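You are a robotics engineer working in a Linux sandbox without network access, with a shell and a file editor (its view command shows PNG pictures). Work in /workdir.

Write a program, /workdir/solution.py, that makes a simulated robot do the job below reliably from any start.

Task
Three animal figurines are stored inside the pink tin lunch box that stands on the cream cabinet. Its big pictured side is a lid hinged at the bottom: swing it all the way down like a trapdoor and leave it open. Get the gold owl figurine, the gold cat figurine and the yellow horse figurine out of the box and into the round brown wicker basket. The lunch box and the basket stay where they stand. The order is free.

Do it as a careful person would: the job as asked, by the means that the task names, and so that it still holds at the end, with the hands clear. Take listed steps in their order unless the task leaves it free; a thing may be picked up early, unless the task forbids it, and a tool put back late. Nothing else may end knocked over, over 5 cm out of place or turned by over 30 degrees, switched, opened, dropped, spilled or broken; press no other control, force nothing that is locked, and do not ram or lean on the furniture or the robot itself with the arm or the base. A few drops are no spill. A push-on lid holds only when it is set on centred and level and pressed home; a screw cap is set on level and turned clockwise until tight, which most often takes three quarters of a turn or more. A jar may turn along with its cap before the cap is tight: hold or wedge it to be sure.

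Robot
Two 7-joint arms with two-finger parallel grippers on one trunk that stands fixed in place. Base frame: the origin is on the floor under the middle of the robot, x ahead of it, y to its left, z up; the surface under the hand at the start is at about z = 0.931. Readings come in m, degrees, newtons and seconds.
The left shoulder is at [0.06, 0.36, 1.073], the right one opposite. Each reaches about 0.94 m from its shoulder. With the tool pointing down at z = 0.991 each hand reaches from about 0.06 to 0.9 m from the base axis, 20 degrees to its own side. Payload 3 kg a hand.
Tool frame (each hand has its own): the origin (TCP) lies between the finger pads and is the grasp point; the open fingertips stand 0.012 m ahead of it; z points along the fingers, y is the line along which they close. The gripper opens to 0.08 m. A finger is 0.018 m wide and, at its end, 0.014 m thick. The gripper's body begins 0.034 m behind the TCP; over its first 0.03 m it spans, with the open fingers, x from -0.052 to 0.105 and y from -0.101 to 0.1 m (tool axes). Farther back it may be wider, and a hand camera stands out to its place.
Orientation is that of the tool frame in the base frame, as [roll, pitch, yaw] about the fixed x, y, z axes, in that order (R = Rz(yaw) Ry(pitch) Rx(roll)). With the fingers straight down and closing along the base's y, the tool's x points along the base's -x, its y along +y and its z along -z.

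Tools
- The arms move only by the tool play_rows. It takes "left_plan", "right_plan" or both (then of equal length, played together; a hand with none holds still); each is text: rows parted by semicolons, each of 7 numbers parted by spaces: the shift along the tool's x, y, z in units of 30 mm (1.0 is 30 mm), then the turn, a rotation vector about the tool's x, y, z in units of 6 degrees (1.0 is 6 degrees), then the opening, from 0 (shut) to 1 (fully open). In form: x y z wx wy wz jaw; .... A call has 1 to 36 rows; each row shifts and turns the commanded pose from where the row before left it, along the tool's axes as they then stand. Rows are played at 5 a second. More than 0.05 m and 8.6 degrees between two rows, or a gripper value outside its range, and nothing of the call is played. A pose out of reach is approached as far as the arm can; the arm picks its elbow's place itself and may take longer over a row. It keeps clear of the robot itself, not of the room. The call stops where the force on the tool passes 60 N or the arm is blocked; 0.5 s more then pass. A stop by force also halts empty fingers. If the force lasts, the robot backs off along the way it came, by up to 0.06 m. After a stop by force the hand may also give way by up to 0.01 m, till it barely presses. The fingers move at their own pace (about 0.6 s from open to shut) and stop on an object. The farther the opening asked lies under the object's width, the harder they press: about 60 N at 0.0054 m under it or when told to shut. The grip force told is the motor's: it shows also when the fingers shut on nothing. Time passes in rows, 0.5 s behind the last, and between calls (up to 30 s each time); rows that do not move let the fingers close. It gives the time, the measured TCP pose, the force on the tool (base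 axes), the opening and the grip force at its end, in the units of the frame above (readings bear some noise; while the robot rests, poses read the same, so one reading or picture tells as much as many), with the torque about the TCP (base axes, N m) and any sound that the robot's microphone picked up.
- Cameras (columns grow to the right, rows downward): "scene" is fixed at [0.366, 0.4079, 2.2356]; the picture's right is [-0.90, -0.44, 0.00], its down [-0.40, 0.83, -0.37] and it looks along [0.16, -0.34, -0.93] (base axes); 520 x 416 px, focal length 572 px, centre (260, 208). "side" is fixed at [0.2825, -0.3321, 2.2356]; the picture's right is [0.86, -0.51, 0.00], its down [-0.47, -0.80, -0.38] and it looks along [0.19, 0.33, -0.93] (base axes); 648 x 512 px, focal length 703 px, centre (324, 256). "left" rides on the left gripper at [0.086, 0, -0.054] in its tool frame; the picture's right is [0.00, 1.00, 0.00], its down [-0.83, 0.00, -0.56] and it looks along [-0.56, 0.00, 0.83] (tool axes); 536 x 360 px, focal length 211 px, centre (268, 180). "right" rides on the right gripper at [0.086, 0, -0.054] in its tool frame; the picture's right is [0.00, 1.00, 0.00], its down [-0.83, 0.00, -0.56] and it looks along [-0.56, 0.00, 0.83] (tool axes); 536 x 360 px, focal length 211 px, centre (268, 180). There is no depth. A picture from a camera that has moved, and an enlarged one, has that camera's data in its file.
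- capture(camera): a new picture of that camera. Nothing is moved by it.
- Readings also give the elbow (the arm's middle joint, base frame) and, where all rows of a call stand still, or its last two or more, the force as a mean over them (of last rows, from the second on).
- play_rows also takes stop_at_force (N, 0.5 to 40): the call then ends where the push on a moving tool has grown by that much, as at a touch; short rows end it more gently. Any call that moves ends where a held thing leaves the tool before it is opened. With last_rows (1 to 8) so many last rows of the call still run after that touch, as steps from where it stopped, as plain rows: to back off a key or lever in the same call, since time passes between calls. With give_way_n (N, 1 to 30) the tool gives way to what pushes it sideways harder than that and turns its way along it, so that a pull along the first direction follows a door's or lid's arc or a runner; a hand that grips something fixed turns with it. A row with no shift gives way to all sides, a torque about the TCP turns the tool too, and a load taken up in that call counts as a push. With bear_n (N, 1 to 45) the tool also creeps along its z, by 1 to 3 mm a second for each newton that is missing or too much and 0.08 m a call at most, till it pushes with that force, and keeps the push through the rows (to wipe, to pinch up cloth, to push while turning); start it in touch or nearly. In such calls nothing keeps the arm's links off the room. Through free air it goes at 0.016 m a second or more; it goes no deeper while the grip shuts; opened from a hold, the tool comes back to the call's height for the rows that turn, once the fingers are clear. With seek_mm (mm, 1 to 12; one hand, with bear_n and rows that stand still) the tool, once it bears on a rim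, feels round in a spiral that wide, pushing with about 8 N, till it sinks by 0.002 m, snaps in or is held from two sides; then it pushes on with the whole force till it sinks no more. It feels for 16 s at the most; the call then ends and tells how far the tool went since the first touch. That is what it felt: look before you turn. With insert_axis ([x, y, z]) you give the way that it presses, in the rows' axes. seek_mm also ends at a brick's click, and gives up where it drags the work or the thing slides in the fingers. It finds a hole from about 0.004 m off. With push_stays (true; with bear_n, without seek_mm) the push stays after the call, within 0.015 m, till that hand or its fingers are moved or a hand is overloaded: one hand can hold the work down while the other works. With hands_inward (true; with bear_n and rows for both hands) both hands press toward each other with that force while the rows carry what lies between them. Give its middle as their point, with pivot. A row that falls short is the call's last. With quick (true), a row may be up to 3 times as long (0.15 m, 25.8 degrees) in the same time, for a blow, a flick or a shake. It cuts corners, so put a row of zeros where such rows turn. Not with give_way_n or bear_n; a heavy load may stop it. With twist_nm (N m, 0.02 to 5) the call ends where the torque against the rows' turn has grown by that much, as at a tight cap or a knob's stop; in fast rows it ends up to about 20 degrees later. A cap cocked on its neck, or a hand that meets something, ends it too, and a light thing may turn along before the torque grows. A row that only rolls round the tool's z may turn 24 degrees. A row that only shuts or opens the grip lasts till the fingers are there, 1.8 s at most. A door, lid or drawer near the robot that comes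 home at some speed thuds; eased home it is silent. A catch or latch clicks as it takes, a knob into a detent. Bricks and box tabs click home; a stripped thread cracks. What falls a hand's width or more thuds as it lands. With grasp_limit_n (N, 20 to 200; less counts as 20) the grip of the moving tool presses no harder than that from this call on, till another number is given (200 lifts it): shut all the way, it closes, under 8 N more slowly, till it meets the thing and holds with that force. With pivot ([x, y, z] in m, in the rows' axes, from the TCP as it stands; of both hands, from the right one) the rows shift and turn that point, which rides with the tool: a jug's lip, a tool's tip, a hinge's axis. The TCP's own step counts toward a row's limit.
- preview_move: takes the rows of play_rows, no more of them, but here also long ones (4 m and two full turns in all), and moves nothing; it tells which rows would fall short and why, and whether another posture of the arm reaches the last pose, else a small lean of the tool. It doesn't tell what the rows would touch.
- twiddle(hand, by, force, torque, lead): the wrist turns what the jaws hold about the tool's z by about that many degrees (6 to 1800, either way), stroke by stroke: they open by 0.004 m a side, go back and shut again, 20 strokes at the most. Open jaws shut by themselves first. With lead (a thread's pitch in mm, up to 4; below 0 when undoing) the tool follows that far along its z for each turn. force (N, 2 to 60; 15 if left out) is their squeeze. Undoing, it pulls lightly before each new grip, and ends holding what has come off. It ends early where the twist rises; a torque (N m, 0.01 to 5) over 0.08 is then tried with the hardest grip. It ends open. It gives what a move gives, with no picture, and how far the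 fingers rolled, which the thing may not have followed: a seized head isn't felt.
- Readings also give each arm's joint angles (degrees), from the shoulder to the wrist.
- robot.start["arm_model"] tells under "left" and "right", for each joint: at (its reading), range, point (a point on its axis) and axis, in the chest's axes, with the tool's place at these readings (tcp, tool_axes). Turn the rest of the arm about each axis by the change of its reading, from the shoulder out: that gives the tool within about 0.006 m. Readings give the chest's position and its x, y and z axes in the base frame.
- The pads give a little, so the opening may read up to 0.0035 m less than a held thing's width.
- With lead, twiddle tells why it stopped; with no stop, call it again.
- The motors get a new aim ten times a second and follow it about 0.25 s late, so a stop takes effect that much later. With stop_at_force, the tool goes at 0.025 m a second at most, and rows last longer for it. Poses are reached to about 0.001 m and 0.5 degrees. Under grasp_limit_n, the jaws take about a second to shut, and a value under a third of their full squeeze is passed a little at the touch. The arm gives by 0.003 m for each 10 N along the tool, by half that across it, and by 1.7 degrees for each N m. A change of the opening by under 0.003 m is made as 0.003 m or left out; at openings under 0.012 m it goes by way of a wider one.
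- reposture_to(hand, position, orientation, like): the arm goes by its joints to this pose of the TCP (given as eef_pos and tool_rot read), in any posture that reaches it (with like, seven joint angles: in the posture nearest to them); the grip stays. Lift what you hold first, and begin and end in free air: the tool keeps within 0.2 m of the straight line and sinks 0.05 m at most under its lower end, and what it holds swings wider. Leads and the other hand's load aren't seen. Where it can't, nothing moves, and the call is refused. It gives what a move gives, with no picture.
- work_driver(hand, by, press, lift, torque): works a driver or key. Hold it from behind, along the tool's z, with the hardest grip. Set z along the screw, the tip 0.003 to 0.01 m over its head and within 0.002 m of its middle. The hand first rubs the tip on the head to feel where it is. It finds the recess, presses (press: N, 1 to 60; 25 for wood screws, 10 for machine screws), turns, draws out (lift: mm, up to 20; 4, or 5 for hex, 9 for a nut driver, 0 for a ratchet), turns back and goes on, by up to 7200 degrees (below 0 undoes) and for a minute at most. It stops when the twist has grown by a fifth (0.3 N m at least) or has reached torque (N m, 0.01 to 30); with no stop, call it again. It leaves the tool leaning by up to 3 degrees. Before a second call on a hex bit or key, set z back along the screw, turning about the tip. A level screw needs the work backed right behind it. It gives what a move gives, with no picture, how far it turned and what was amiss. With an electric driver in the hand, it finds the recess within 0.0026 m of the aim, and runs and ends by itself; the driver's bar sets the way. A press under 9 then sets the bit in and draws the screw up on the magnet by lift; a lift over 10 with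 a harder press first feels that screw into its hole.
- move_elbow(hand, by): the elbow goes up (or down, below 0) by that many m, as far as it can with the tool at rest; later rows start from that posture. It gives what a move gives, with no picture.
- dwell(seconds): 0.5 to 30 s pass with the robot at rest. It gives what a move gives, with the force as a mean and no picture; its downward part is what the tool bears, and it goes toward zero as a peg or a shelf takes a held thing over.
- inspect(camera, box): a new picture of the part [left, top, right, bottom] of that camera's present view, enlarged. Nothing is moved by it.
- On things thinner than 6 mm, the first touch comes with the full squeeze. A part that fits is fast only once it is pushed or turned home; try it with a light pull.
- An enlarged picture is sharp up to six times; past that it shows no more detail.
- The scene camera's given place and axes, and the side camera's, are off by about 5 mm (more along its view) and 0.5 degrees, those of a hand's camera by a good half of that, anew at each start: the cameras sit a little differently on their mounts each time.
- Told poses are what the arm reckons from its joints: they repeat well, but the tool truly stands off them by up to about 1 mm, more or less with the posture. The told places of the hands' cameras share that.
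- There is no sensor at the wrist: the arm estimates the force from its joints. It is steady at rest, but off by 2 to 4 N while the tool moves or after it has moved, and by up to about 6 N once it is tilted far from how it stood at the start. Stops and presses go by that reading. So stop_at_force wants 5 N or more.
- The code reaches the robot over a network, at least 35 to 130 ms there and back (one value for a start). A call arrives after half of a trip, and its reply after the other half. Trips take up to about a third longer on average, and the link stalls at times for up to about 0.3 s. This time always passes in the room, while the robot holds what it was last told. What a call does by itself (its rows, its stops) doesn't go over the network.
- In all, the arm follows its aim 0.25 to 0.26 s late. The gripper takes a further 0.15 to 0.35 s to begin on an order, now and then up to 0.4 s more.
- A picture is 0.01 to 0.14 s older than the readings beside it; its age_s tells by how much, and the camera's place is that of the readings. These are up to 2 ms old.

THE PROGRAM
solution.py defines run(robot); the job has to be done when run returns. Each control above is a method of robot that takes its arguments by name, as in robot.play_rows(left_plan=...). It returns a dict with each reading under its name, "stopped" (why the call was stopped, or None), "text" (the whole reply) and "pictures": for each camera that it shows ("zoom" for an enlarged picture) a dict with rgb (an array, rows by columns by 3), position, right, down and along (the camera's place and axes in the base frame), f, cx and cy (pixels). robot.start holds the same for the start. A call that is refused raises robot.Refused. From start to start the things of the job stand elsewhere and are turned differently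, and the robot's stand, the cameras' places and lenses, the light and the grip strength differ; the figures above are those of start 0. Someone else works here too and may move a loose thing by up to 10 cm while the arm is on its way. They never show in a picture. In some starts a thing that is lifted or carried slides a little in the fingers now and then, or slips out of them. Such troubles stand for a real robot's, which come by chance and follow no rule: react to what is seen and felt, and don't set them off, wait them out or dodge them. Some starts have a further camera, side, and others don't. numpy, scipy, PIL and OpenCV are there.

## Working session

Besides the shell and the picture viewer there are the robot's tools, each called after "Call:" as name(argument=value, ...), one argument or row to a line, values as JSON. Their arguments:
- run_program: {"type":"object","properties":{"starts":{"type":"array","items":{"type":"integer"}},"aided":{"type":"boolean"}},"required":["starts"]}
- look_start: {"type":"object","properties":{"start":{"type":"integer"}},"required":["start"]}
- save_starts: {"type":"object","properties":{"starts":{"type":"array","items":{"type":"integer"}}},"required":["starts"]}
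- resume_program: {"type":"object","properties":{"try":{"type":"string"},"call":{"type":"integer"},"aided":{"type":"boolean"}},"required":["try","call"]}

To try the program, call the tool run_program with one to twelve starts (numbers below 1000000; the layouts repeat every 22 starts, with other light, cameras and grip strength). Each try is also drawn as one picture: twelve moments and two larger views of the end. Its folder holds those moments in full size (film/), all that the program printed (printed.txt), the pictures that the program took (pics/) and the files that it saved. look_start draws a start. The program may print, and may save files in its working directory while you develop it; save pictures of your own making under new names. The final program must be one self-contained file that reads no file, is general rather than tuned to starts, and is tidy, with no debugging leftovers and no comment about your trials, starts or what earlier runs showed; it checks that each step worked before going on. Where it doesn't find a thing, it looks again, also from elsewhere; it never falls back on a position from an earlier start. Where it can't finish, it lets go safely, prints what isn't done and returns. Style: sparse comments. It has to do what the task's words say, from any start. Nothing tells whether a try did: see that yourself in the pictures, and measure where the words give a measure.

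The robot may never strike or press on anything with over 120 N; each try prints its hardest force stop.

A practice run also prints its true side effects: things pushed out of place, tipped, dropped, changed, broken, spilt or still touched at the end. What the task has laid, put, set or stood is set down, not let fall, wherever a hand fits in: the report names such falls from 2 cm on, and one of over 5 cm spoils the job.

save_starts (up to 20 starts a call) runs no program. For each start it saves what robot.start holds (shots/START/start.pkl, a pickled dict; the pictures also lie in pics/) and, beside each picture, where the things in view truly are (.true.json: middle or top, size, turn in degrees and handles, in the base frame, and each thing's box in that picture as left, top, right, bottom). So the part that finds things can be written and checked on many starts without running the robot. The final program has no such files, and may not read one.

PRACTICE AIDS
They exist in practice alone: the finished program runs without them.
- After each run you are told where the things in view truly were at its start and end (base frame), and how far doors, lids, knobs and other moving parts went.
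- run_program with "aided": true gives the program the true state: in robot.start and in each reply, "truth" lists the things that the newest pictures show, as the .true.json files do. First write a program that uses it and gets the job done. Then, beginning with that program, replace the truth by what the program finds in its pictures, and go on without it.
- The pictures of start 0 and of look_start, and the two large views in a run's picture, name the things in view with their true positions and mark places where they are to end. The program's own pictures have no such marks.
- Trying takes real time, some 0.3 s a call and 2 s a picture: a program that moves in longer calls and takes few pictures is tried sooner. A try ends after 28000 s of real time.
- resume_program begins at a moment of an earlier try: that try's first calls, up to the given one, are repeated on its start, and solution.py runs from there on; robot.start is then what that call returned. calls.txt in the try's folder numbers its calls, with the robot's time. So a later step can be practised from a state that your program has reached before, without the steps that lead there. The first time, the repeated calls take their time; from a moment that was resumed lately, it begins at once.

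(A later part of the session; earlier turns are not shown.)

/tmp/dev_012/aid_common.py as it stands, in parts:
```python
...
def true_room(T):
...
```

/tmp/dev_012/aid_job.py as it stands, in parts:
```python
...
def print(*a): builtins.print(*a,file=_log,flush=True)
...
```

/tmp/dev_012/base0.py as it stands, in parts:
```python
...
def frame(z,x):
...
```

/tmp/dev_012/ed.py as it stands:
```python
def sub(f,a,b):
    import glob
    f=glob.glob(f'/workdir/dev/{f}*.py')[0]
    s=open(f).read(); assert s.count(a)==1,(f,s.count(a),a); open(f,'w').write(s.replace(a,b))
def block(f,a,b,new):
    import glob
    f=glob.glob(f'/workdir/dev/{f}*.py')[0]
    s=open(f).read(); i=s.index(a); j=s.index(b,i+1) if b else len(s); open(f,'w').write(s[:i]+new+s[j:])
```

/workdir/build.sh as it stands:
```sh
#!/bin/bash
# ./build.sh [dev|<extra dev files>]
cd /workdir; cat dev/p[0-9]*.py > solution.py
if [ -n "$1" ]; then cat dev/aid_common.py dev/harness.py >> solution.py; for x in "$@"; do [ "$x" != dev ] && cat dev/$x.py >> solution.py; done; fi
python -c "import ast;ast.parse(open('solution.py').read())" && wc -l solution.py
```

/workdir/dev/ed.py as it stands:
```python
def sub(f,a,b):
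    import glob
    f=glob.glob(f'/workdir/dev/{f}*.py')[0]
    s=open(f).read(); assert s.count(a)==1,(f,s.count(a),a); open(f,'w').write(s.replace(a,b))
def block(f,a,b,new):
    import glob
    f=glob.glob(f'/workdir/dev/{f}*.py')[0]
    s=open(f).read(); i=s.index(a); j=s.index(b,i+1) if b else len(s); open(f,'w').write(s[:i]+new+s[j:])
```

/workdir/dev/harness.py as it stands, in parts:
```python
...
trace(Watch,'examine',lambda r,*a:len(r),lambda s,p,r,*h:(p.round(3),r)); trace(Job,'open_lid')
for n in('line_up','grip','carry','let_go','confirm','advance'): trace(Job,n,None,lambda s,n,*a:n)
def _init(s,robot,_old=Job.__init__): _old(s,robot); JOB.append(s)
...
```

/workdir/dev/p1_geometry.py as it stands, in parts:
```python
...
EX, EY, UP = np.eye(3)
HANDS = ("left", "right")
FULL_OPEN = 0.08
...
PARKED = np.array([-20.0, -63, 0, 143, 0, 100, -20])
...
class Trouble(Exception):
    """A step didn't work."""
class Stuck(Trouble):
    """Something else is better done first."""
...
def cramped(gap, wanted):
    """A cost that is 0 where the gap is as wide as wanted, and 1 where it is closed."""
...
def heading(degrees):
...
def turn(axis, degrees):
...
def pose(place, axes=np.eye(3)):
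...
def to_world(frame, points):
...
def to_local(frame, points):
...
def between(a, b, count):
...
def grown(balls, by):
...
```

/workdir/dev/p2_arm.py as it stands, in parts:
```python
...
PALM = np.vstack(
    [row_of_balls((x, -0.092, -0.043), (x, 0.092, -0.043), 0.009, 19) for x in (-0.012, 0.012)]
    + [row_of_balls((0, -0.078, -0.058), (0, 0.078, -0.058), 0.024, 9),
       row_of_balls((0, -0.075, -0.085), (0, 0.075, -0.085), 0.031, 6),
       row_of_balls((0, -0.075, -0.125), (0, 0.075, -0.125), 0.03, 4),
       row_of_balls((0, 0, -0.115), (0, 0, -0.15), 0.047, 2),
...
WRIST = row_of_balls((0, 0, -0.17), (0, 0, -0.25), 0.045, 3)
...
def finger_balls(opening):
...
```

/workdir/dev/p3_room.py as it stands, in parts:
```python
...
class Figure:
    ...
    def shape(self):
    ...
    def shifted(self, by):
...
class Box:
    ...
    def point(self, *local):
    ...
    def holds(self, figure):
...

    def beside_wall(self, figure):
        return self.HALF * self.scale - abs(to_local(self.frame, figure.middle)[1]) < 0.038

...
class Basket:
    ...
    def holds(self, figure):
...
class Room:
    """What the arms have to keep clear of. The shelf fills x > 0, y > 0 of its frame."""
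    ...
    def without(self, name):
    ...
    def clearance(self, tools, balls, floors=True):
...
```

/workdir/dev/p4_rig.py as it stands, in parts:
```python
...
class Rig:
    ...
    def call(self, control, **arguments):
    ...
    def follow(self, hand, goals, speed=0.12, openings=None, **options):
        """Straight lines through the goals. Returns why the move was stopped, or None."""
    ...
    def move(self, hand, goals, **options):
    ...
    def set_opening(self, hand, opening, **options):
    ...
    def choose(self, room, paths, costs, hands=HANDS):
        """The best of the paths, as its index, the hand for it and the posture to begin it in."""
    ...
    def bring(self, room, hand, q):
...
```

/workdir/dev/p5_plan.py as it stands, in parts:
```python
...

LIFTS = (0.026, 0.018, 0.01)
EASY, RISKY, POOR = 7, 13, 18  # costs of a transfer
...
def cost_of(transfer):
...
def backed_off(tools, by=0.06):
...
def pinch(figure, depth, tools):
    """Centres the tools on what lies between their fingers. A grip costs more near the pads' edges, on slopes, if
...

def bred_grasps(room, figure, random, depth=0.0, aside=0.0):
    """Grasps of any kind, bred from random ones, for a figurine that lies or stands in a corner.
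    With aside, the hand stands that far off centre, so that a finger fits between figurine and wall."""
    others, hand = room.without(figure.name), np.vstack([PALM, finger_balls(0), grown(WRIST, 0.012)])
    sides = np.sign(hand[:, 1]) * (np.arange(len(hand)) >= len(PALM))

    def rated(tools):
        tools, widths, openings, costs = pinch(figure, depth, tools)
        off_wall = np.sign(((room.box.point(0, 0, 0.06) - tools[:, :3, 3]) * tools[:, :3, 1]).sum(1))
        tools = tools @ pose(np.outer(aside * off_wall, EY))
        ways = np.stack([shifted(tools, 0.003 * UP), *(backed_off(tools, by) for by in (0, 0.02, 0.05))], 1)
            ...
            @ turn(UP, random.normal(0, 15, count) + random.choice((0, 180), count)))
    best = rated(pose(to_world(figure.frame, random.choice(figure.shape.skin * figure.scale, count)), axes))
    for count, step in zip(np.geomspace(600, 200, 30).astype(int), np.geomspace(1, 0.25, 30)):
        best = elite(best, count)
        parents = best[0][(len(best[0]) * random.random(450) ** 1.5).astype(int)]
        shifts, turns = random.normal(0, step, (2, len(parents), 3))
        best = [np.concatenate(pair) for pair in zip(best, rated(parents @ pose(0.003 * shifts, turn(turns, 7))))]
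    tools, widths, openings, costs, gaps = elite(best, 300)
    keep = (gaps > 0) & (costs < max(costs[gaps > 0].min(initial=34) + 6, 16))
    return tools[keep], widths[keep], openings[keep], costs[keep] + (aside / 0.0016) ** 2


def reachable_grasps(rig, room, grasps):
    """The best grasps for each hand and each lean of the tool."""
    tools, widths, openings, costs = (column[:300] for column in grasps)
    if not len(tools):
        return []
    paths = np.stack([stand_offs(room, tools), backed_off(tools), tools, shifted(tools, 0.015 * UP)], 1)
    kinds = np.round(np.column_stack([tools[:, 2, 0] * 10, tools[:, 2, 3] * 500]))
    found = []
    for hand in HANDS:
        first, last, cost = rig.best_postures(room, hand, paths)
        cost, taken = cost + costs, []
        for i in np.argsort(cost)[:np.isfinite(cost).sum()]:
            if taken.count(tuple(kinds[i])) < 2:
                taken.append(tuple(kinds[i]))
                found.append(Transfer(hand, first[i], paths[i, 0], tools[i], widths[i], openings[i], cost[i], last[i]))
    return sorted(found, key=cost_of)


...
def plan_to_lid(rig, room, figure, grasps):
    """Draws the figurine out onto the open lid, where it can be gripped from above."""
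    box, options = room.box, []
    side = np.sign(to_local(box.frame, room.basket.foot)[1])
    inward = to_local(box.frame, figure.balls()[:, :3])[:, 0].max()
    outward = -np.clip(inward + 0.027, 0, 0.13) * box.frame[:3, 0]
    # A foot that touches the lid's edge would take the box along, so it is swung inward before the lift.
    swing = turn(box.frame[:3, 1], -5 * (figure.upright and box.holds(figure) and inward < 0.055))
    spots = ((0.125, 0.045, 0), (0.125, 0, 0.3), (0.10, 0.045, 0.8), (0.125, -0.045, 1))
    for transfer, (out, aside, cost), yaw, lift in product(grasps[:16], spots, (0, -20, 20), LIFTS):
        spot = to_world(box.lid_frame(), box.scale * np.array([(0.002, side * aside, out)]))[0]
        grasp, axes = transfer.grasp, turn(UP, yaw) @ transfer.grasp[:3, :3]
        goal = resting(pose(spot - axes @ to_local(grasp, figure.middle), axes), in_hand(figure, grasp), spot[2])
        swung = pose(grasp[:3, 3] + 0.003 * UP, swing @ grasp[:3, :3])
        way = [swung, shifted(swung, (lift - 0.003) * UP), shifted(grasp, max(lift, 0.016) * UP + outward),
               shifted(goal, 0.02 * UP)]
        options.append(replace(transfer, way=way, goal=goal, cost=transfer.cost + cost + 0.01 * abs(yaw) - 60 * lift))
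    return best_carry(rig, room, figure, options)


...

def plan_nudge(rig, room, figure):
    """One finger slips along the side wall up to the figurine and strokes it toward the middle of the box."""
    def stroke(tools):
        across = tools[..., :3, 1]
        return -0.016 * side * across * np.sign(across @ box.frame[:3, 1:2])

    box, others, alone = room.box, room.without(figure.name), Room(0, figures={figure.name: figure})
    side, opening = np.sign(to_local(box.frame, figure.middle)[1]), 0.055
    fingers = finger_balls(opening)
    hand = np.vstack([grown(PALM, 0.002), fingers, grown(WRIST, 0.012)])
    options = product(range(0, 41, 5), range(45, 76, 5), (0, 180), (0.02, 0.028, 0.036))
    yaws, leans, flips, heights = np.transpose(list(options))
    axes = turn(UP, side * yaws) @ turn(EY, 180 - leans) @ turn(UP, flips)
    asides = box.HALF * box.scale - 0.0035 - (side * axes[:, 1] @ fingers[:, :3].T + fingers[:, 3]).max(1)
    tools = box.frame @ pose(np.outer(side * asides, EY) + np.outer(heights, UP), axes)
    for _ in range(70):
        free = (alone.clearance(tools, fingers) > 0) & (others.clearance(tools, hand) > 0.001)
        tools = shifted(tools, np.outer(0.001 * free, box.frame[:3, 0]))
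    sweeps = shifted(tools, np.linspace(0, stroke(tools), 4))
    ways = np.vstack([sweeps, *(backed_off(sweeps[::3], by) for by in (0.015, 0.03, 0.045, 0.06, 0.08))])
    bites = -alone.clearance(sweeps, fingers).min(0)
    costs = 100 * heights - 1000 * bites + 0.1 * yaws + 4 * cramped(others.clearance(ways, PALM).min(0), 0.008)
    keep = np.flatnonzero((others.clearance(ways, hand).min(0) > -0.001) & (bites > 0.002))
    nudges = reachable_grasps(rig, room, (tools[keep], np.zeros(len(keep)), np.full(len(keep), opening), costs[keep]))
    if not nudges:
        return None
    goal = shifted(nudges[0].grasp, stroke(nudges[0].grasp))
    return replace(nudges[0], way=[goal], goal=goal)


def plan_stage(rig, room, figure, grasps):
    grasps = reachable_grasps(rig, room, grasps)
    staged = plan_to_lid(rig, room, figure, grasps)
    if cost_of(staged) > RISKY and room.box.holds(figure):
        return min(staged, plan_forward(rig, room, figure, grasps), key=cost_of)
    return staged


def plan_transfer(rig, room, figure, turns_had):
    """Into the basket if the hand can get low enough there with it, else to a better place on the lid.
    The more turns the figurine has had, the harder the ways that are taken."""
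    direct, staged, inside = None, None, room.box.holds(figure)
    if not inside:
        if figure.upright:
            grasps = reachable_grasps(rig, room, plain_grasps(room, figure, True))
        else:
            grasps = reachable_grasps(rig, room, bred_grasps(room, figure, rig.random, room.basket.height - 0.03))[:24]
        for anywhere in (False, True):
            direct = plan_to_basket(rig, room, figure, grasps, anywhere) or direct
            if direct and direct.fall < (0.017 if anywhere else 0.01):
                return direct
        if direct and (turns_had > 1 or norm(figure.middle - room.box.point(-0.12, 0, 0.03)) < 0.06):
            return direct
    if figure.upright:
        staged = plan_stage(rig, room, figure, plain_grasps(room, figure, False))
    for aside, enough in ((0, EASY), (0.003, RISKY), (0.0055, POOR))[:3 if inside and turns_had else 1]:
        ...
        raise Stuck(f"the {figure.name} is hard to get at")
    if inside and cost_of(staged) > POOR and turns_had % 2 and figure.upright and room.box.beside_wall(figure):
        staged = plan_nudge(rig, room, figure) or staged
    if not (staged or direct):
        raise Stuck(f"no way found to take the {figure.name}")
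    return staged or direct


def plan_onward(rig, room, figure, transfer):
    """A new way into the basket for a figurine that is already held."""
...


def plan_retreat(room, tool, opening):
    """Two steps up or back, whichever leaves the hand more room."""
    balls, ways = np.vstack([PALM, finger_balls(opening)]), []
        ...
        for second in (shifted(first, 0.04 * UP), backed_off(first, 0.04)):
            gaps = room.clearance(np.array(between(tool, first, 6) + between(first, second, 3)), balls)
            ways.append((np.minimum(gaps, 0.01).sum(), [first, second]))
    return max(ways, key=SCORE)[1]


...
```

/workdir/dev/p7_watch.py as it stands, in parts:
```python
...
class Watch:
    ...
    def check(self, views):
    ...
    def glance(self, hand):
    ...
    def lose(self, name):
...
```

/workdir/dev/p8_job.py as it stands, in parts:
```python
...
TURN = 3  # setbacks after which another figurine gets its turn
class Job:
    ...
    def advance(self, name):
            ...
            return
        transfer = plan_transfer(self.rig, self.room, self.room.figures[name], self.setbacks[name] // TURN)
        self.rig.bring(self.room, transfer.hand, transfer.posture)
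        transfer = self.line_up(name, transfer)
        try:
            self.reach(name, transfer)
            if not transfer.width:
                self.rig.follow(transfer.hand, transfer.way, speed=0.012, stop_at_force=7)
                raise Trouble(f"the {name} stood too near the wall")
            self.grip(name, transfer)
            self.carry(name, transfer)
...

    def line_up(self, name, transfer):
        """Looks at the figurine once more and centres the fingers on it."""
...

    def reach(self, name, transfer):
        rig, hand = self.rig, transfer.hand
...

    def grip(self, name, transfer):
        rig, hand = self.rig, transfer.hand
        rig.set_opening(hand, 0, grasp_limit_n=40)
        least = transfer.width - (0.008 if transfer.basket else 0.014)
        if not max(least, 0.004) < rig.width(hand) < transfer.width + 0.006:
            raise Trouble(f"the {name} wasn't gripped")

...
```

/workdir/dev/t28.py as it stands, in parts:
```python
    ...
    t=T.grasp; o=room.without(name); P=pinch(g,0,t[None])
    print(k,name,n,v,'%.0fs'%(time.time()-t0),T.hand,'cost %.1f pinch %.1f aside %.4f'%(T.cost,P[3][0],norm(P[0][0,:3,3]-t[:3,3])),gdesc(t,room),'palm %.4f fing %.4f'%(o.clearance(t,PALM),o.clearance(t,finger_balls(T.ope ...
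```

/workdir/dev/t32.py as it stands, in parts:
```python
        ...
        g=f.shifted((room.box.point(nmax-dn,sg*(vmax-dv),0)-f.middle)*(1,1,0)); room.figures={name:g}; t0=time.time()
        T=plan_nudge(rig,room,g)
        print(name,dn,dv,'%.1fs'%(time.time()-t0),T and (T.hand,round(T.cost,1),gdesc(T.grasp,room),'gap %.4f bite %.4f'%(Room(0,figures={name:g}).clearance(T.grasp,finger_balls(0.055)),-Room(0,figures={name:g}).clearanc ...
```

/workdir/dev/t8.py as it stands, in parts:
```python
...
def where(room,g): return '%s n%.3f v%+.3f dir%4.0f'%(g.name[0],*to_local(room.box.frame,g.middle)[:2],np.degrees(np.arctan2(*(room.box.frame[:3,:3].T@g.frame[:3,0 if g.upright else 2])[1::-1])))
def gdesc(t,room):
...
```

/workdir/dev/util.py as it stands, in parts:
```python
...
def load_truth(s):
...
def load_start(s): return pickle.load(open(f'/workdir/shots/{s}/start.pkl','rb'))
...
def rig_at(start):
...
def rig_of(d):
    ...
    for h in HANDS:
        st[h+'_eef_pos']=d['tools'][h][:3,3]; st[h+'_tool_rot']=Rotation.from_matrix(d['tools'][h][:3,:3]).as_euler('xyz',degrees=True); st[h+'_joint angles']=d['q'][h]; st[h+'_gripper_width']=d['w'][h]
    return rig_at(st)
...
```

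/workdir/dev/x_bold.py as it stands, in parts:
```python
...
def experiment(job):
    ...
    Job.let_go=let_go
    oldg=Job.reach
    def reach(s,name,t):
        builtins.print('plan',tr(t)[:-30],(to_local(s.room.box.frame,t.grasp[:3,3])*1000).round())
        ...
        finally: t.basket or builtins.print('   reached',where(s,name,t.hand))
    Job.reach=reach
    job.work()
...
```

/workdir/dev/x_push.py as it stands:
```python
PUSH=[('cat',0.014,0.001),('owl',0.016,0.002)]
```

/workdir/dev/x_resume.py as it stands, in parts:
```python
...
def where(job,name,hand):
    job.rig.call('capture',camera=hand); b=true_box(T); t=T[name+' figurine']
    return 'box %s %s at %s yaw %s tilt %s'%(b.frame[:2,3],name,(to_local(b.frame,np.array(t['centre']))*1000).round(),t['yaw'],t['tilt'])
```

```bash
cd /workdir && export OMP_NUM_THREADS=1; n=$(grep -n "#136 \|#137 " runs/037_start131/log.txt | head -1 | cut -d: -f1); sed -n "$((n-16)),$((n+26))p" runs/037_start131/log.txt | cut -c1-175
```

```text
refit  0.0s Box share 0.93 n 27 views 1
     pic 49 scene 
     pic 50 side 
refit  0.1s Box share 0.93 n 173 views 3
refit  0.0s Basket share 0.60 n 25 views 1
     pic 51 scene 
     pic 52 side 
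best_fit  1.4s Basket share 0.79 n 168
refit  1.4s Basket share 0.77 n 168 views 3
check_basket  1.5s box err [ 0.5 -1.1 -0.5  0.6  0.1 -0.1] true [0.723 0.062] basket err [-0.2 -2.1 -0.6 -0.1  0.6] true [0.561, -0.225]
     pic 53 left zoom
compare  0.1s 0.70 cat err [ 0.5 -1.6 -0.7] 2deg | prior cat err [-1.3 -0.4 -1.3] 7deg
line_up cat 1.9s 
     #133 play l 379.2 [0.6645, 0.0516, 1.0814] F [0.7, -1.7, -0.5] w 0.0369 q [ 51  13 -19 114  97   5 -95]  gap 0.080 
     #134 play l 381.7 [0.7167, 0.0138, 1.0163] F [1.0, -1.7, 1.5] w 0.0369 q [  49   29  -19   99  108    8 -102]  gap 0.080 
     #135 play l 384.3 [0.7441, -0.0048, 0.992] F [-0.3, -0.2, 0.8] w 0.0369 q [ 48  36 -18  92 106   9 -98]  gap 0.050 
     #137 play l 386.0 [0.744, -0.005, 0.9924] F [0.2, -1.3, 1.6] w 0.0304 q [ 48  36 -18  92 106   9 -98]  gap 0.050 
grip cat 0.0s 
     #138 play l 387.0 [0.7443, -0.0064, 0.9958] F [-0.6, -0.6, -0.1] w 0.0304 q [  50   37  -21   90  122    9 -115]  gap 0.059 
     #139 play l 387.8 [0.7435, -0.0054, 1.0038] F [0.5, -1.3, 0.3] w 0.0313 q [  50   36  -21   90  121    9 -115]  gap 0.060 
     #140 play l 389.8 [0.6665, -0.0011, 1.0089] F [0.1, -2.0, 0.7] w 0.0273 q [  54   25  -20  104  123    6 -116]  gap 0.080 
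     #142 play l 392.2 [0.6663, -0.0009, 1.0088] F [0.7, -0.5, 1.8] w 0.0273 q [  54   25  -20  104  123    6 -116]  gap 0.080 stopped in row 1 (left hand): the force on the t
carry cat TROUBLE the cat slid in the fingers
     #143 play l 393.8 [0.6669, -0.0012, 1.0087] F [-0.1, -0.4, 1.3] w 0.0391 q [  54   25  -20  104  123    6 -116]  gap 0.080 
     #144 play l 395.8 [0.667, -0.0025, 1.1023] F [-1.5, -2.1, -4.2] w 0.0391 q [ 51  15 -15 110  81   2 -76]  gap 0.080 
     #145 play l 397.5 [0.6676, -0.0011, 1.1025] F [0.5, -0.6, -5.5] w 0.0797 q [ 51  15 -14 110  82   2 -78]  gap 0.080 
let_go cat 0.0s 
advance cat TROUBLE the cat slid in the fingers
plan_views  0.2s left
     #147 repo l 399.6 [0.5022, -0.2801, 1.1253] F [-0.1, -1.3, 1.2] w 0.0797 q [ 66  26 -16  86  41  41 -48] dq 3 gap 0.080 
     #148 repo l 401.1 [0.5535, -0.1814, 1.114] F [-0.3, -1.6, 0.3] w 0.0797 q [ 66  30 -26  76  21  68 -44] dq 3 gap 0.080 
     pic 54 left 
     pic 55 left zoom
     #152 repo l 404.4 [0.5358, -0.2021, 1.1093] F [-0.2, -1.6, 0.0] w 0.0797 q [ 73  32 -32  74  17  70  -2] dq 0 gap 0.080 
     #153 repo l 406.2 [0.5154, -0.2224, 1.1134] F [-0.2, -1.6, -1.1] w 0.0797 q [ 80  35 -39  72  14  70  40] dq 1 gap 0.080 
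     pic 56 left 
     pic 57 left zoom
refit  0.0s Box share 0.00 n 0 views 1
     pic 58 scene 
     pic 59 side 
best_fit  1.5s Box share 0.19 n 231
refit  1.6s Box share 0.19 n 231 views 4
examine (array([ 0.561, -0.227,  0.922]), 0.09) TROUBLE the lunch box isn't as expected
```

```bash
cd /workdir/dev && export OMP_NUM_THREADS=1; cat > /tmp/e.py <<'E'
import sys; sys.path.insert(0,'/workdir/dev')
from ed import *
block('p5','def plan_nudge(','def plan_stage(','')
sub('p5','''def plan_onward(''','''def plan_nudge(rig, room, figure, opening):
    """One finger slips along the side wall up to the figurine and strokes it toward the middle of the box.
    Returns the tool's poses in the box's frame, the hand and the posture to begin in."""
    box, others, alone = room.box, room.without(figure.name), Room(0, figures={figure.name: figure})
    side, inward, fingers = np.sign(to_local(box.frame, figure.middle)[1]), box.frame[:3, 0], finger_balls(opening)
    balls = np.vstack([grown(PALM, 0.002), fingers, grown(WRIST, 0.012)])
    yaws, leans, heights = np.transpose(list(product(range(0, 41, 5), range(45, 76, 5), (0.023, 0.03, 0.037))))
    axes = turn(UP, side * yaws) @ turn(EY, 180 - leans) @ turn(UP, 180)
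    asides = box.HALF * box.scale - 0.0035 - (side * axes[:, 1] @ fingers[:, :3].T + fingers[:, 3]).max(1)
    touches = box.frame @ pose(np.outer(side * asides, EY) + np.outer(heights, UP), axes)
    for _ in range(70):
        free = (alone.clearance(touches, fingers) > 0) & (others.clearance(touches, balls) > 0.001)
        touches = shifted(touches, np.outer(0.001 * free, inward))
    strokes = 0.016 * heading(side * (yaws - 90)) @ box.frame[:3, :3].T
    sweeps = shifted(touches, np.linspace(0, strokes, 4))
    ways_in = shifted(touches, np.linspace(0.4 * strokes - 0.1 * inward, 0, 10, endpoint=False))
    ways_out = shifted(touches, np.linspace(strokes, strokes - 0.1 * inward, 10))
    paths = np.vstack([backed_off(ways_in[:1]), ways_in, sweeps, ways_out, backed_off(ways_out[-1:])]).swapaxes(0, 1)
    bites = -alone.clearance(sweeps, fingers).min(0)
    costs = 100 * heights - 1000 * bites + 0.1 * yaws + 4 * cramped(others.clearance(paths, PALM).min(1), 0.008)
    costs[(others.clearance(paths, balls).min(1) < 0) | (bites < 0.002)] = np.inf
    paths = paths[:, [0, 1, 11, 14, -2, -1]]
    index, hand, posture = rig.choose(room, paths, costs)
    return np.linalg.inv(box.frame) @ paths[index], hand, posture


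def plan_onward(''')
block('p5','    if inside and cost_of(staged) > POOR and turns_had % 2','    return staged or direct','')
sub('p5','''    The more turns the figurine has had, the harder the ways that are taken."""''','''    The more turns the figurine has had, the harder the ways that are taken. None if there is no way."""''')
sub('p5','''        options.append(replace(transfer, way=way, goal=goal, cost=transfer.cost + cost + 0.01 * abs(yaw) - 60 * lift))
''','''        cost += 0.01 * abs(yaw) + LIFT_COSTS[lift]
        options.append(replace(transfer, way=way, goal=goal, cost=transfer.cost + cost))
''')
sub('p5','(0, -20, 20), LIFTS)','(0, -20, 20), LIFT_COSTS)')
sub('p5','LIFTS = (0.026, 0.018, 0.01)','LIFT_COSTS = {0.026: -1.5, 0.018: -0.7, 0.01: 1.5}')
sub('p5','''            gaps = room.clearance(np.array(between(tool, first, 6) + between(first, second, 3)), balls)
            ways.append((np.minimum(gaps, 0.01).sum(), [first, second]))
''','''            path = np.array(between(tool, first, 6) + between(first, second, 3))
            gaps, to_box = room.clearance(path, balls), Room(0, room.box).clearance(path, balls, floors=False)
            ways.append((np.minimum(gaps, 0.01).sum() + 0.05 * np.minimum(to_box, 0.07).sum(), [first, second]))
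''')
sub('p5','''    """Two steps up or back, whichever leaves the hand more room."""''','''    """Two steps up or back, whichever leaves the hand more room. The box may have shifted and gets a wide berth."""''')
sub('p8','''            self.reach(name, transfer)
            if not transfer.width:
                self.rig.follow(transfer.hand, transfer.way, speed=0.012, stop_at_force=7)
                raise Trouble(f"the {name} stood too near the wall")
''','')
sub('p8','''

    def grip(self, name, transfer):
        rig, hand = self.rig, transfer.hand
''','\n')
sub('p8','    def reach(self','    def grip(self')
sub('p8','''        transfer = plan_transfer(self.rig, self.room, self.room.figures[name], self.setbacks[name] // TURN)
''','''        figure, turns_had = self.room.figures[name], self.setbacks[name] // TURN
        transfer = plan_transfer(self.rig, self.room, figure, turns_had)
        if cost_of(transfer) > POOR and turns_had % 2 and figure.upright and self.room.box.corners(figure):
            self.nudge(name)
            return
        if not transfer:
            raise Stuck(f"no way found to take the {name}")
''')
sub('p8','''    def line_up(self''','''    def nudge(self, name):
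        """Moves a figurine off the box's wall, so that a finger fits in between."""
        rig, room, opening = self.rig, self.room, 0.055
        path, hand, posture = plan_nudge(rig, room, room.figures[name], opening)
        rig.bring(room, hand, posture)
        self.watch.check(self.watch.glance(hand))
        path = room.box.frame @ path
        self.watch.lose(name)
        self.setbacks[name] += 0.5
        try:
            rig.move(hand, path[:2], openings=[opening] * 2)
            rig.follow(hand, path[2:4], speed=0.02, stop_at_force=7)
            rig.move(hand, path[4:], speed=0.06)
        finally:
            rig.set_opening(hand, FULL_OPEN)

    def line_up(self''')
sub('p3','''    def beside_wall(self, figure):
        return self.HALF''','''    def corners(self, figure):
        return self.holds(figure) and self.HALF''')
sub('x_bold','''    oldg=Job.reach
''','''    def nudge(s,name,oldn=Job.nudge):
        oldn(s,name); builtins.print('NUDGED',where(s,name,'scene'))
    Job.nudge=nudge
    oldg=Job.grip
''')
sub('x_bold','Job.reach=reach','Job.grip=reach')
sub('x_resume',"job.rig.call('capture',camera=hand); b=","[job.rig.call('capture',camera=c) for c in ([hand] if hand in HANDS else [min(HANDS,key=job.rig.parked)])]; b=")
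sub('harness',"for n in('line_up',","for n in('nudge','line_up',")
E
python /tmp/e.py; python - <<'E'
s=open('/workdir/dev/t32.py').read()
s=s[:s.index('        T=plan_nudge')]+'''        try: P,h,q=plan_nudge(rig,room,g,0.055)
        except Trouble: print(name,dn,dv,'none'); continue
        P=room.box.frame@P; A=Room(0,figures={name:g})
        print(name,dn,dv,'%.1fs'%(time.time()-t0),h,gdesc(P[2],room),'gap %.4f bite %.4f'%(A.clearance(P[2],finger_balls(0.055)),-A.clearance(np.array(between(P[2],P[3],4)),finger_balls(0.055)).min()),flush=True)
'''
open('/workdir/dev/t32.py','w').write(s)
E
(timeout 570 python t32.py cat 21 > /tmp/a.txt 2>&1 & timeout 570 python t32.py owl 21 > /tmp/b.txt 2>&1; wait); cat /tmp/a.txt /tmp/b.txt
```

```text
cat 0.024 0.012 1.9s right tilt 50 xz+0.8 yaw -15 roll  0 h0.028 gap -0.0004 bite 0.0147
cat 0.024 0.006 1.9s right tilt 45 xz+0.7 yaw -25 roll  0 h0.028 gap -0.0004 bite 0.0150
cat 0.024 0.002 2.0s right tilt 50 xz+0.8 yaw -30 roll  0 h0.028 gap -0.0005 bite 0.0111
cat 0.012 0.012 1.9s right tilt 50 xz+0.8 yaw -20 roll  0 h0.028 gap 0.0042 bite 0.0108
cat 0.012 0.006 2.0s right tilt 50 xz+0.8 yaw -25 roll  0 h0.028 gap -0.0000 bite 0.0147
cat 0.012 0.002 1.9s right tilt 50 xz+0.8 yaw -25 roll  0 h0.028 gap -0.0001 bite 0.0087
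cat 0.002 0.012 1.9s right tilt 50 xz+0.8 yaw -20 roll  0 h0.028 gap 0.0089 bite 0.0050
cat 0.002 0.006 1.8s right tilt 50 xz+0.8 yaw -25 roll  0 h0.028 gap 0.0045 bite 0.0060
cat 0.002 0.002 1.9s right tilt 50 xz+0.8 yaw -25 roll  0 h0.028 gap 0.0011 bite 0.0058
owl 0.024 0.012 1.8s left tilt 50 xz+0.8 yaw  20 roll  0 h0.028 gap -0.0003 bite 0.0152
owl 0.024 0.006 1.9s left tilt 50 xz+0.8 yaw  25 roll  0 h0.028 gap -0.0003 bite 0.0127
owl 0.024 0.002 1.8s left tilt 50 xz+0.8 yaw  30 roll  0 h0.028 gap -0.0003 bite 0.0109
owl 0.012 0.012 1.9s left tilt 50 xz+0.8 yaw  25 roll  0 h0.028 gap 0.0031 bite 0.0122
owl 0.012 0.006 1.9s left tilt 50 xz+0.8 yaw  25 roll  0 h0.028 gap -0.0003 bite 0.0127
owl 0.012 0.002 1.8s left tilt 50 xz+0.8 yaw  25 roll  0 h0.028 gap -0.0003 bite 0.0094
owl 0.002 0.012 1.8s left tilt 50 xz+0.8 yaw  25 roll  0 h0.028 gap 0.0096 bite 0.0038
owl 0.002 0.006 1.7s left tilt 50 xz+0.8 yaw  25 roll  0 h0.028 gap 0.0060 bite 0.0050
owl 0.002 0.002 1.9s left tilt 50 xz+0.8 yaw  25 roll  0 h0.028 gap 0.0041 bite 0.0046
```

```bash
cd /workdir && head -3 runs/037_start131/calls.txt; sed -n 178,190p runs/037_start131/calls.txt; echo "PUSH=[('cat',0.008,-0.003),('owl',0.012,-0.001)]" > dev/x_push.py; ./build.sh x_resume x_bold x_push
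```

```text
1 1.5 s dwell
2 1.6 s inspect
3 1.8 s inspect
178 283.7 s reposture_to
179 285.3 s reposture_to
180 286.9 s reposture_to
181 288.1 s dwell
182 288.2 s inspect
183 288.4 s inspect
184 289.7 s inspect
185 289.9 s inspect
186 300.6 s dwell
187 300.7 s inspect
188 300.9 s inspect
189 301.0 s inspect
190 301.2 s inspect
2341 solution.py
```

Call:
resume_program(
  try="031_start131",
  call=96,
  aided=true,
)

```text
start 131: the program ran to its end; ended at 683 s after 294 calls; force stops 0; side effects: none; picture: runs/038_start131/film.png
truly, at the start (base frame, m): lunch box lid middle [0.712, 0.062, 1.01], turned to 7.0 degrees (shut 0.0, open 90.0); owl figurine middle [0.75, 0.125, 0.969], turned -95.0 degrees; wicker basket middle [0.561, -0.225, 0.971], turned -168.0 degrees; horse figurine middle [0.753, 0.059, 0.965], turned -95.0 degrees; cat figurine middle [0.742, -0.005, 0.972], turned -95.0 degrees; paperback book middle [0.55, 0.468, 1.054], turned -5.0 degrees; paperback book middle [0.557, 0.49, 1.054], turned -5.0 degrees; paperback book middle [0.557, 0.514, 1.054], turned -5.0 degrees; lunch box middle [0.766, 0.058, 1.022], turned -95.0 degrees; paperback book middle [0.554, 0.537, 1.054], turned -5.0 degrees; paperback book middle [0.559, 0.562, 1.054], turned -5.0 degrees
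truly, at the end (base frame, m): lunch box lid middle [0.65, 0.067, 0.93], turned to 88.2 degrees (shut 0.0, open 90.0); owl figurine middle [0.797, 0.128, 0.969], turned -83.0 degrees; wicker basket middle [0.561, -0.225, 0.971], turned -168.0 degrees; horse figurine middle [0.59, -0.224, 0.967], turned -93.0 degrees; cat figurine middle [0.55, -0.257, 0.974], turned -124.0 degrees
truly, parts that move: lunch box lid turns from 0 (shut) to 90 (open) degrees: 7 at the start, 7 to 88.3 on the way, 88.2 at the end
pushed [ 51. -81.  20.] box [0.723 0.062] cat at [ 54. -73.  44.] yaw -103.0 tilt 0
pushed [50. 81. 20.] box [0.723 0.062] owl at [51. 78. 41.] yaw -92.0 tilt 0
calls 86
plan hand left lean 52 w 0.0335 open 0.0415 fall 0.000 cost 27. [ 41. -65.  56.]
   reached box [0.729 0.056] cat at [ 56. -74.  44.] yaw -118.0 tilt 0
   after box [0.728 0.056] cat at [ 34. -64.  44.] yaw -120.0 tilt 0
plan hand right lean 85 w 0.0308 open 0.0368 fall 0.000 cost 4. [ 30. -63.  66.]
   reached box [0.728 0.056] cat at [ 34. -61.  44.] yaw -120.0 tilt 0
   after box [0.728 0.056] cat at [-119.  -39.   51.] yaw -122.0 tilt 2
plan hand right lean 0 w 0.0308 open 0.0508 fall 0.000 cost 0.4 BASK [-123.  -42.   76.]
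   after box [0.728 0.056] cat at [-169. -318.   46.] yaw -124.0 tilt 0
NUDGED box [0.73  0.058] owl at [54. 76. 41.] yaw -86.0 tilt 0
NUDGED box [0.73  0.058] owl at [59. 72. 41.] yaw -82.0 tilt 0
NUDGED box [0.733 0.061] owl at [59. 71. 41.] yaw -83.0 tilt 0
Not done: the owl isn't in the basket (no way found to take the owl).
events: ['#100 nudge cat: no clear posture reaches there', '#100 nudge cat: no clear posture reaches there', '#100 nudge cat: no clear posture reaches there', '#100 nudge owl: no clear posture reaches there', '#100 nudge owl: no clear posture reaches there', '#100 nudge owl: no clear posture reaches there', '#198 advance owl: no way found to take the owl', '#286 advance owl: no way found to take the owl'] cpu 261
```

```bash
cd /workdir/dev && export OMP_NUM_THREADS=1 && cat > t33.py <<'E'
from t8 import *
import util
src=open('p5_plan.py').read(); src=src[src.index('def bred_grasps'):src.index('def reachable_grasps')]
exec(src.replace('initial=34','initial=200'),util.__dict__)
rig=rig_at(load_start(0))
for h in HANDS: rig.state[h+'_joint angles']=PARKED
for k,name,n,v in eval(sys.argv[1]):
    room=true_room(load_truth(k)); room.box.angle=88.2; f=room.figures[name]
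    g=f.shifted((room.box.point(n/1000,v/1000,0)-f.middle)*(1,1,0)); room.figures={name:g}; o=room.without(name)
    head=to_world(g.frame,g.scale*np.array([g.shape.grips[0].point]))[0]
    for aside in (0,0.003,0.0055,0.008):
        G=util.bred_grasps(room,g,rig.random,aside=aside)
        if not len(G[0]): print(name,n,v,aside,'none'); continue
        t=G[0][0]
        print(name,n,v,aside,len(G[0]),'cost %.1f pinch %.1f'%(G[3][0],pinch(g,0,t[None])[3][0]),gdesc(t,room),'w %.3f'%G[1][0],'palm %.4f fing %.4f'%(o.clearance(t,PALM),o.clearance(t,finger_balls(G[2][0]))),'head',(to_local(t,head)*1000).round(),flush=True)
E
(python t33.py "[(21,'owl',59,71),(21,'owl',51,78),(21,'owl',40,79)]" > /tmp/a.txt &  python t33.py "[(21,'cat',54,-73),(21,'cat',58,-77),(21,'cat',45,-77)]" > /tmp/b.txt; wait); cat /tmp/a.txt /tmp/b.txt
```

```text
owl 59 71 0 none
owl 59 71 0.003 none
owl 59 71 0.0055 none
owl 59 71 0.008 none
owl 51 78 0 none
owl 51 78 0.003 none
owl 51 78 0.0055 none
owl 51 78 0.008 none
owl 40 79 0 none
owl 40 79 0.003 none
owl 40 79 0.0055 none
owl 40 79 0.008 none
cat 54 -73 0 none
cat 54 -73 0.003 1 cost 22.9 pinch 12.3 tilt 50 xz-0.8 yaw -25 roll  2 h0.058 w 0.033 palm 0.0007 fing 0.0004 head [-19.  -2.   3.]
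cat 54 -73 0.0055 1 cost 26.5 pinch 7.7 tilt 52 xz-0.8 yaw -27 roll -1 h0.061 w 0.033 palm 0.0005 fing 0.0024 head [-15.  -6.   4.]
cat 54 -73 0.008 9 cost 33.3 pinch 2.0 tilt 92 xz+1.0 yaw -20 roll -6 h0.078 w 0.031 palm 0.0007 fing 0.0008 head [-7.  8.  4.]
cat 58 -77 0 none
cat 58 -77 0.003 none
cat 58 -77 0.0055 none
cat 58 -77 0.008 none
cat 45 -77 0 none
cat 45 -77 0.003 none
cat 45 -77 0.0055 4 cost 32.2 pinch 12.9 tilt 53 xz-0.8 yaw -34 roll -7 h0.063 w 0.034 palm 0.0011 fing 0.0005 head [-13.  -7.   6.]
cat 45 -77 0.008 18 cost 37.6 pinch 5.8 tilt 52 xz-0.8 yaw -30 roll -0 h0.062 w 0.034 palm 0.0015 fing 0.0007 head [-14.  -8.   4.]
```

```bash
cd /workdir/dev && export OMP_NUM_THREADS=1 && cat > /tmp/e.py <<'E'
import sys; sys.path.insert(0,'/workdir/dev')
from ed import *
sub('p5','''    keep = (gaps > 0) & (costs < max(costs[gaps > 0].min(initial=34) + 6, 16))
''','''    fits = gaps > -aside / 3
    keep = fits & (costs < max(costs[fits].min(initial=34) + 6, 16))
''')
sub('p5','''so that a finger fits between figurine and wall."""''','''so that a finger just fits between figurine and wall."""''')
E
python /tmp/e.py; sed -i 's/for aside in (0,0.003,0.0055,0.008)/for aside in (0.0055,0.0055,0.008)/' t33.py
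(python t33.py "[(21,'owl',59,71),(21,'owl',51,78),(21,'owl',40,79),(21,'owl',50,73)]" > /tmp/a.txt &  python t33.py "[(21,'cat',58,-77),(21,'cat',52,-77),(21,'owl',60,66),(21,'owl',42,75)]" > /tmp/b.txt; wait); cat /tmp/a.txt /tmp/b.txt
cd ..; grep -h "line_up.*TROUBLE.*where it was" -A25 runs/0{1,2}*/log.txt | grep -o "line_up [a-z]* TROUBLE" | sort | uniq -c; grep -h "^plan_transfer.*TROUBLE" runs/0{1,2}*/log.txt | sort | uniq -c
```

```text
owl 59 71 0.0055 none
owl 59 71 0.0055 2 cost 42.4 pinch 17.4 tilt 93 xz+1.0 yaw  20 roll  8 h0.079 w 0.034 palm -0.0009 fing -0.0011 head [-10.  -5.   7.]
owl 59 71 0.008 3 cost 48.1 pinch 6.6 tilt 90 xz+0.9 yaw  24 roll 19 h0.069 w 0.041 palm -0.0000 fing -0.0021 head [ 1. -6.  4.]
owl 51 78 0.0055 none
owl 51 78 0.0055 none
owl 51 78 0.008 none
owl 40 79 0.0055 none
owl 40 79 0.0055 none
owl 40 79 0.008 none
owl 50 73 0.0055 19 cost 33.5 pinch 11.5 tilt 51 xz-0.8 yaw  27 roll -4 h0.059 w 0.037 palm -0.0002 fing -0.0006 head [-14.   4.   3.]
owl 50 73 0.0055 16 cost 33.2 pinch 9.7 tilt 52 xz-0.8 yaw  26 roll -5 h0.059 w 0.037 palm -0.0009 fing -0.0009 head [-14.   4.   3.]
owl 50 73 0.008 16 cost 42.0 pinch 7.8 tilt 92 xz+1.0 yaw  18 roll  1 h0.078 w 0.034 palm 0.0005 fing -0.0000 head [-10.  -8.   4.]
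cat 58 -77 0.0055 none
cat 58 -77 0.0055 none
cat 58 -77 0.008 2 cost 48.8 pinch 3.7 tilt 57 xz-0.8 yaw -30 roll -1 h0.067 w 0.034 palm -0.0021 fing -0.0007 head [-7. -9.  5.]
cat 52 -77 0.0055 8 cost 31.6 pinch 7.2 tilt 53 xz-0.8 yaw -28 roll -0 h0.063 w 0.033 palm 0.0004 fing -0.0013 head [-14.  -5.   5.]
cat 52 -77 0.0055 4 cost 31.5 pinch 5.0 tilt 55 xz-0.8 yaw -32 roll -3 h0.064 w 0.034 palm -0.0010 fing -0.0017 head [-11.  -6.   4.]
cat 52 -77 0.008 31 cost 39.1 pinch 2.8 tilt 55 xz-0.8 yaw -30 roll -3 h0.064 w 0.034 palm -0.0007 fing -0.0006 head [-10.  -9.   4.]
owl 60 66 0.0055 5 cost 29.4 pinch 8.5 tilt 90 xz+0.9 yaw  23 roll 21 h0.068 w 0.042 palm 0.0005 fing -0.0001 head [ 1. -3.  4.]
owl 60 66 0.0055 5 cost 30.3 pinch 7.9 tilt 90 xz+0.9 yaw  24 roll 20 h0.068 w 0.042 palm 0.0009 fing 0.0003 head [ 1. -3.  4.]
owl 60 66 0.008 3 cost 44.7 pinch 12.6 tilt 91 xz+0.9 yaw  21 roll 21 h0.072 w 0.040 palm 0.0004 fing 0.0029 head [-2. -7.  6.]
owl 42 75 0.0055 none
owl 42 75 0.0055 3 cost 38.1 pinch 11.6 tilt 53 xz-0.8 yaw  32 roll -2 h0.060 w 0.037 palm -0.0015 fing -0.0018 head [-13.   5.   3.]
owl 42 75 0.008 29 cost 42.7 pinch 12.9 tilt 50 xz-0.8 yaw  27 roll -4 h0.058 w 0.036 palm 0.0021 fing 0.0013 head [-17.   7.   4.]
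     12 line_up cat TROUBLE
     14 line_up horse TROUBLE
      3 line_up owl TROUBLE
     65 plan_transfer  TROUBLE no way found to take the cat
     26 plan_transfer  TROUBLE no way found to take the horse
      7 plan_transfer  TROUBLE the cat is hard to get at
      1 plan_transfer  TROUBLE the owl is hard to get at
```

```bash
cd /workdir && cat build.sh && wc -l dev/p*.py && grep -n "nudge\|corners" dev/*.py
```

```text
#!/bin/bash
# ./build.sh [dev|<extra dev files>]
cd /workdir; cat dev/p[0-9]*.py > solution.py
if [ -n "$1" ]; then cat dev/aid_common.py dev/harness.py >> solution.py; for x in "$@"; do [ "$x" != dev ] && cat dev/$x.py >> solution.py; done; fi
python -c "import ast;ast.parse(open('solution.py').read())" && wc -l solution.py
   158 dev/p1_geometry.py
   136 dev/p2_arm.py
   317 dev/p3_room.py
   209 dev/p4_rig.py
   449 dev/p5_plan.py
   416 dev/p6_sight.py
   242 dev/p7_watch.py
   242 dev/p8_job.py
    15 dev/pics.py
  2184 total
dev/harness.py:67:for n in('nudge','line_up','grip','carry','let_go','confirm','advance'): trace(Job,n,None,lambda s,n,*a:n)
dev/p2_arm.py:41:        corners = self.CORNERS + self.opening / 2 * EY
dev/p2_arm.py:42:        one = np.vstack([line_strokes(corners[i], corners[i + 1], 6) for i in (0, 1, 2, 3, 5)])
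dev/p3_room.py:162:    def corners(self, figure):
dev/p5_plan.py:281:                corners = [transfer.grasp, *transfer.way, transfer.goal]
dev/p5_plan.py:282:                path = np.array([step for a, b in zip(corners, corners[1:]) for step in between(a, b, 10)])
dev/p5_plan.py:372:def plan_nudge(rig, room, figure, opening):
dev/p8_job.py:62:        if cost_of(transfer) > POOR and turns_had % 2 and figure.upright and self.room.box.corners(figure):
dev/p8_job.py:63:            self.nudge(name)
dev/p8_job.py:79:    def nudge(self, name):
dev/p8_job.py:82:        path, hand, posture = plan_nudge(rig, room, room.figures[name], opening)
dev/t32.py:10:        try: P,h,q=plan_nudge(rig,room,g,0.055)
dev/x_bold.py:34:    def nudge(s,name,oldn=Job.nudge):
dev/x_bold.py:36:    Job.nudge=nudge
```

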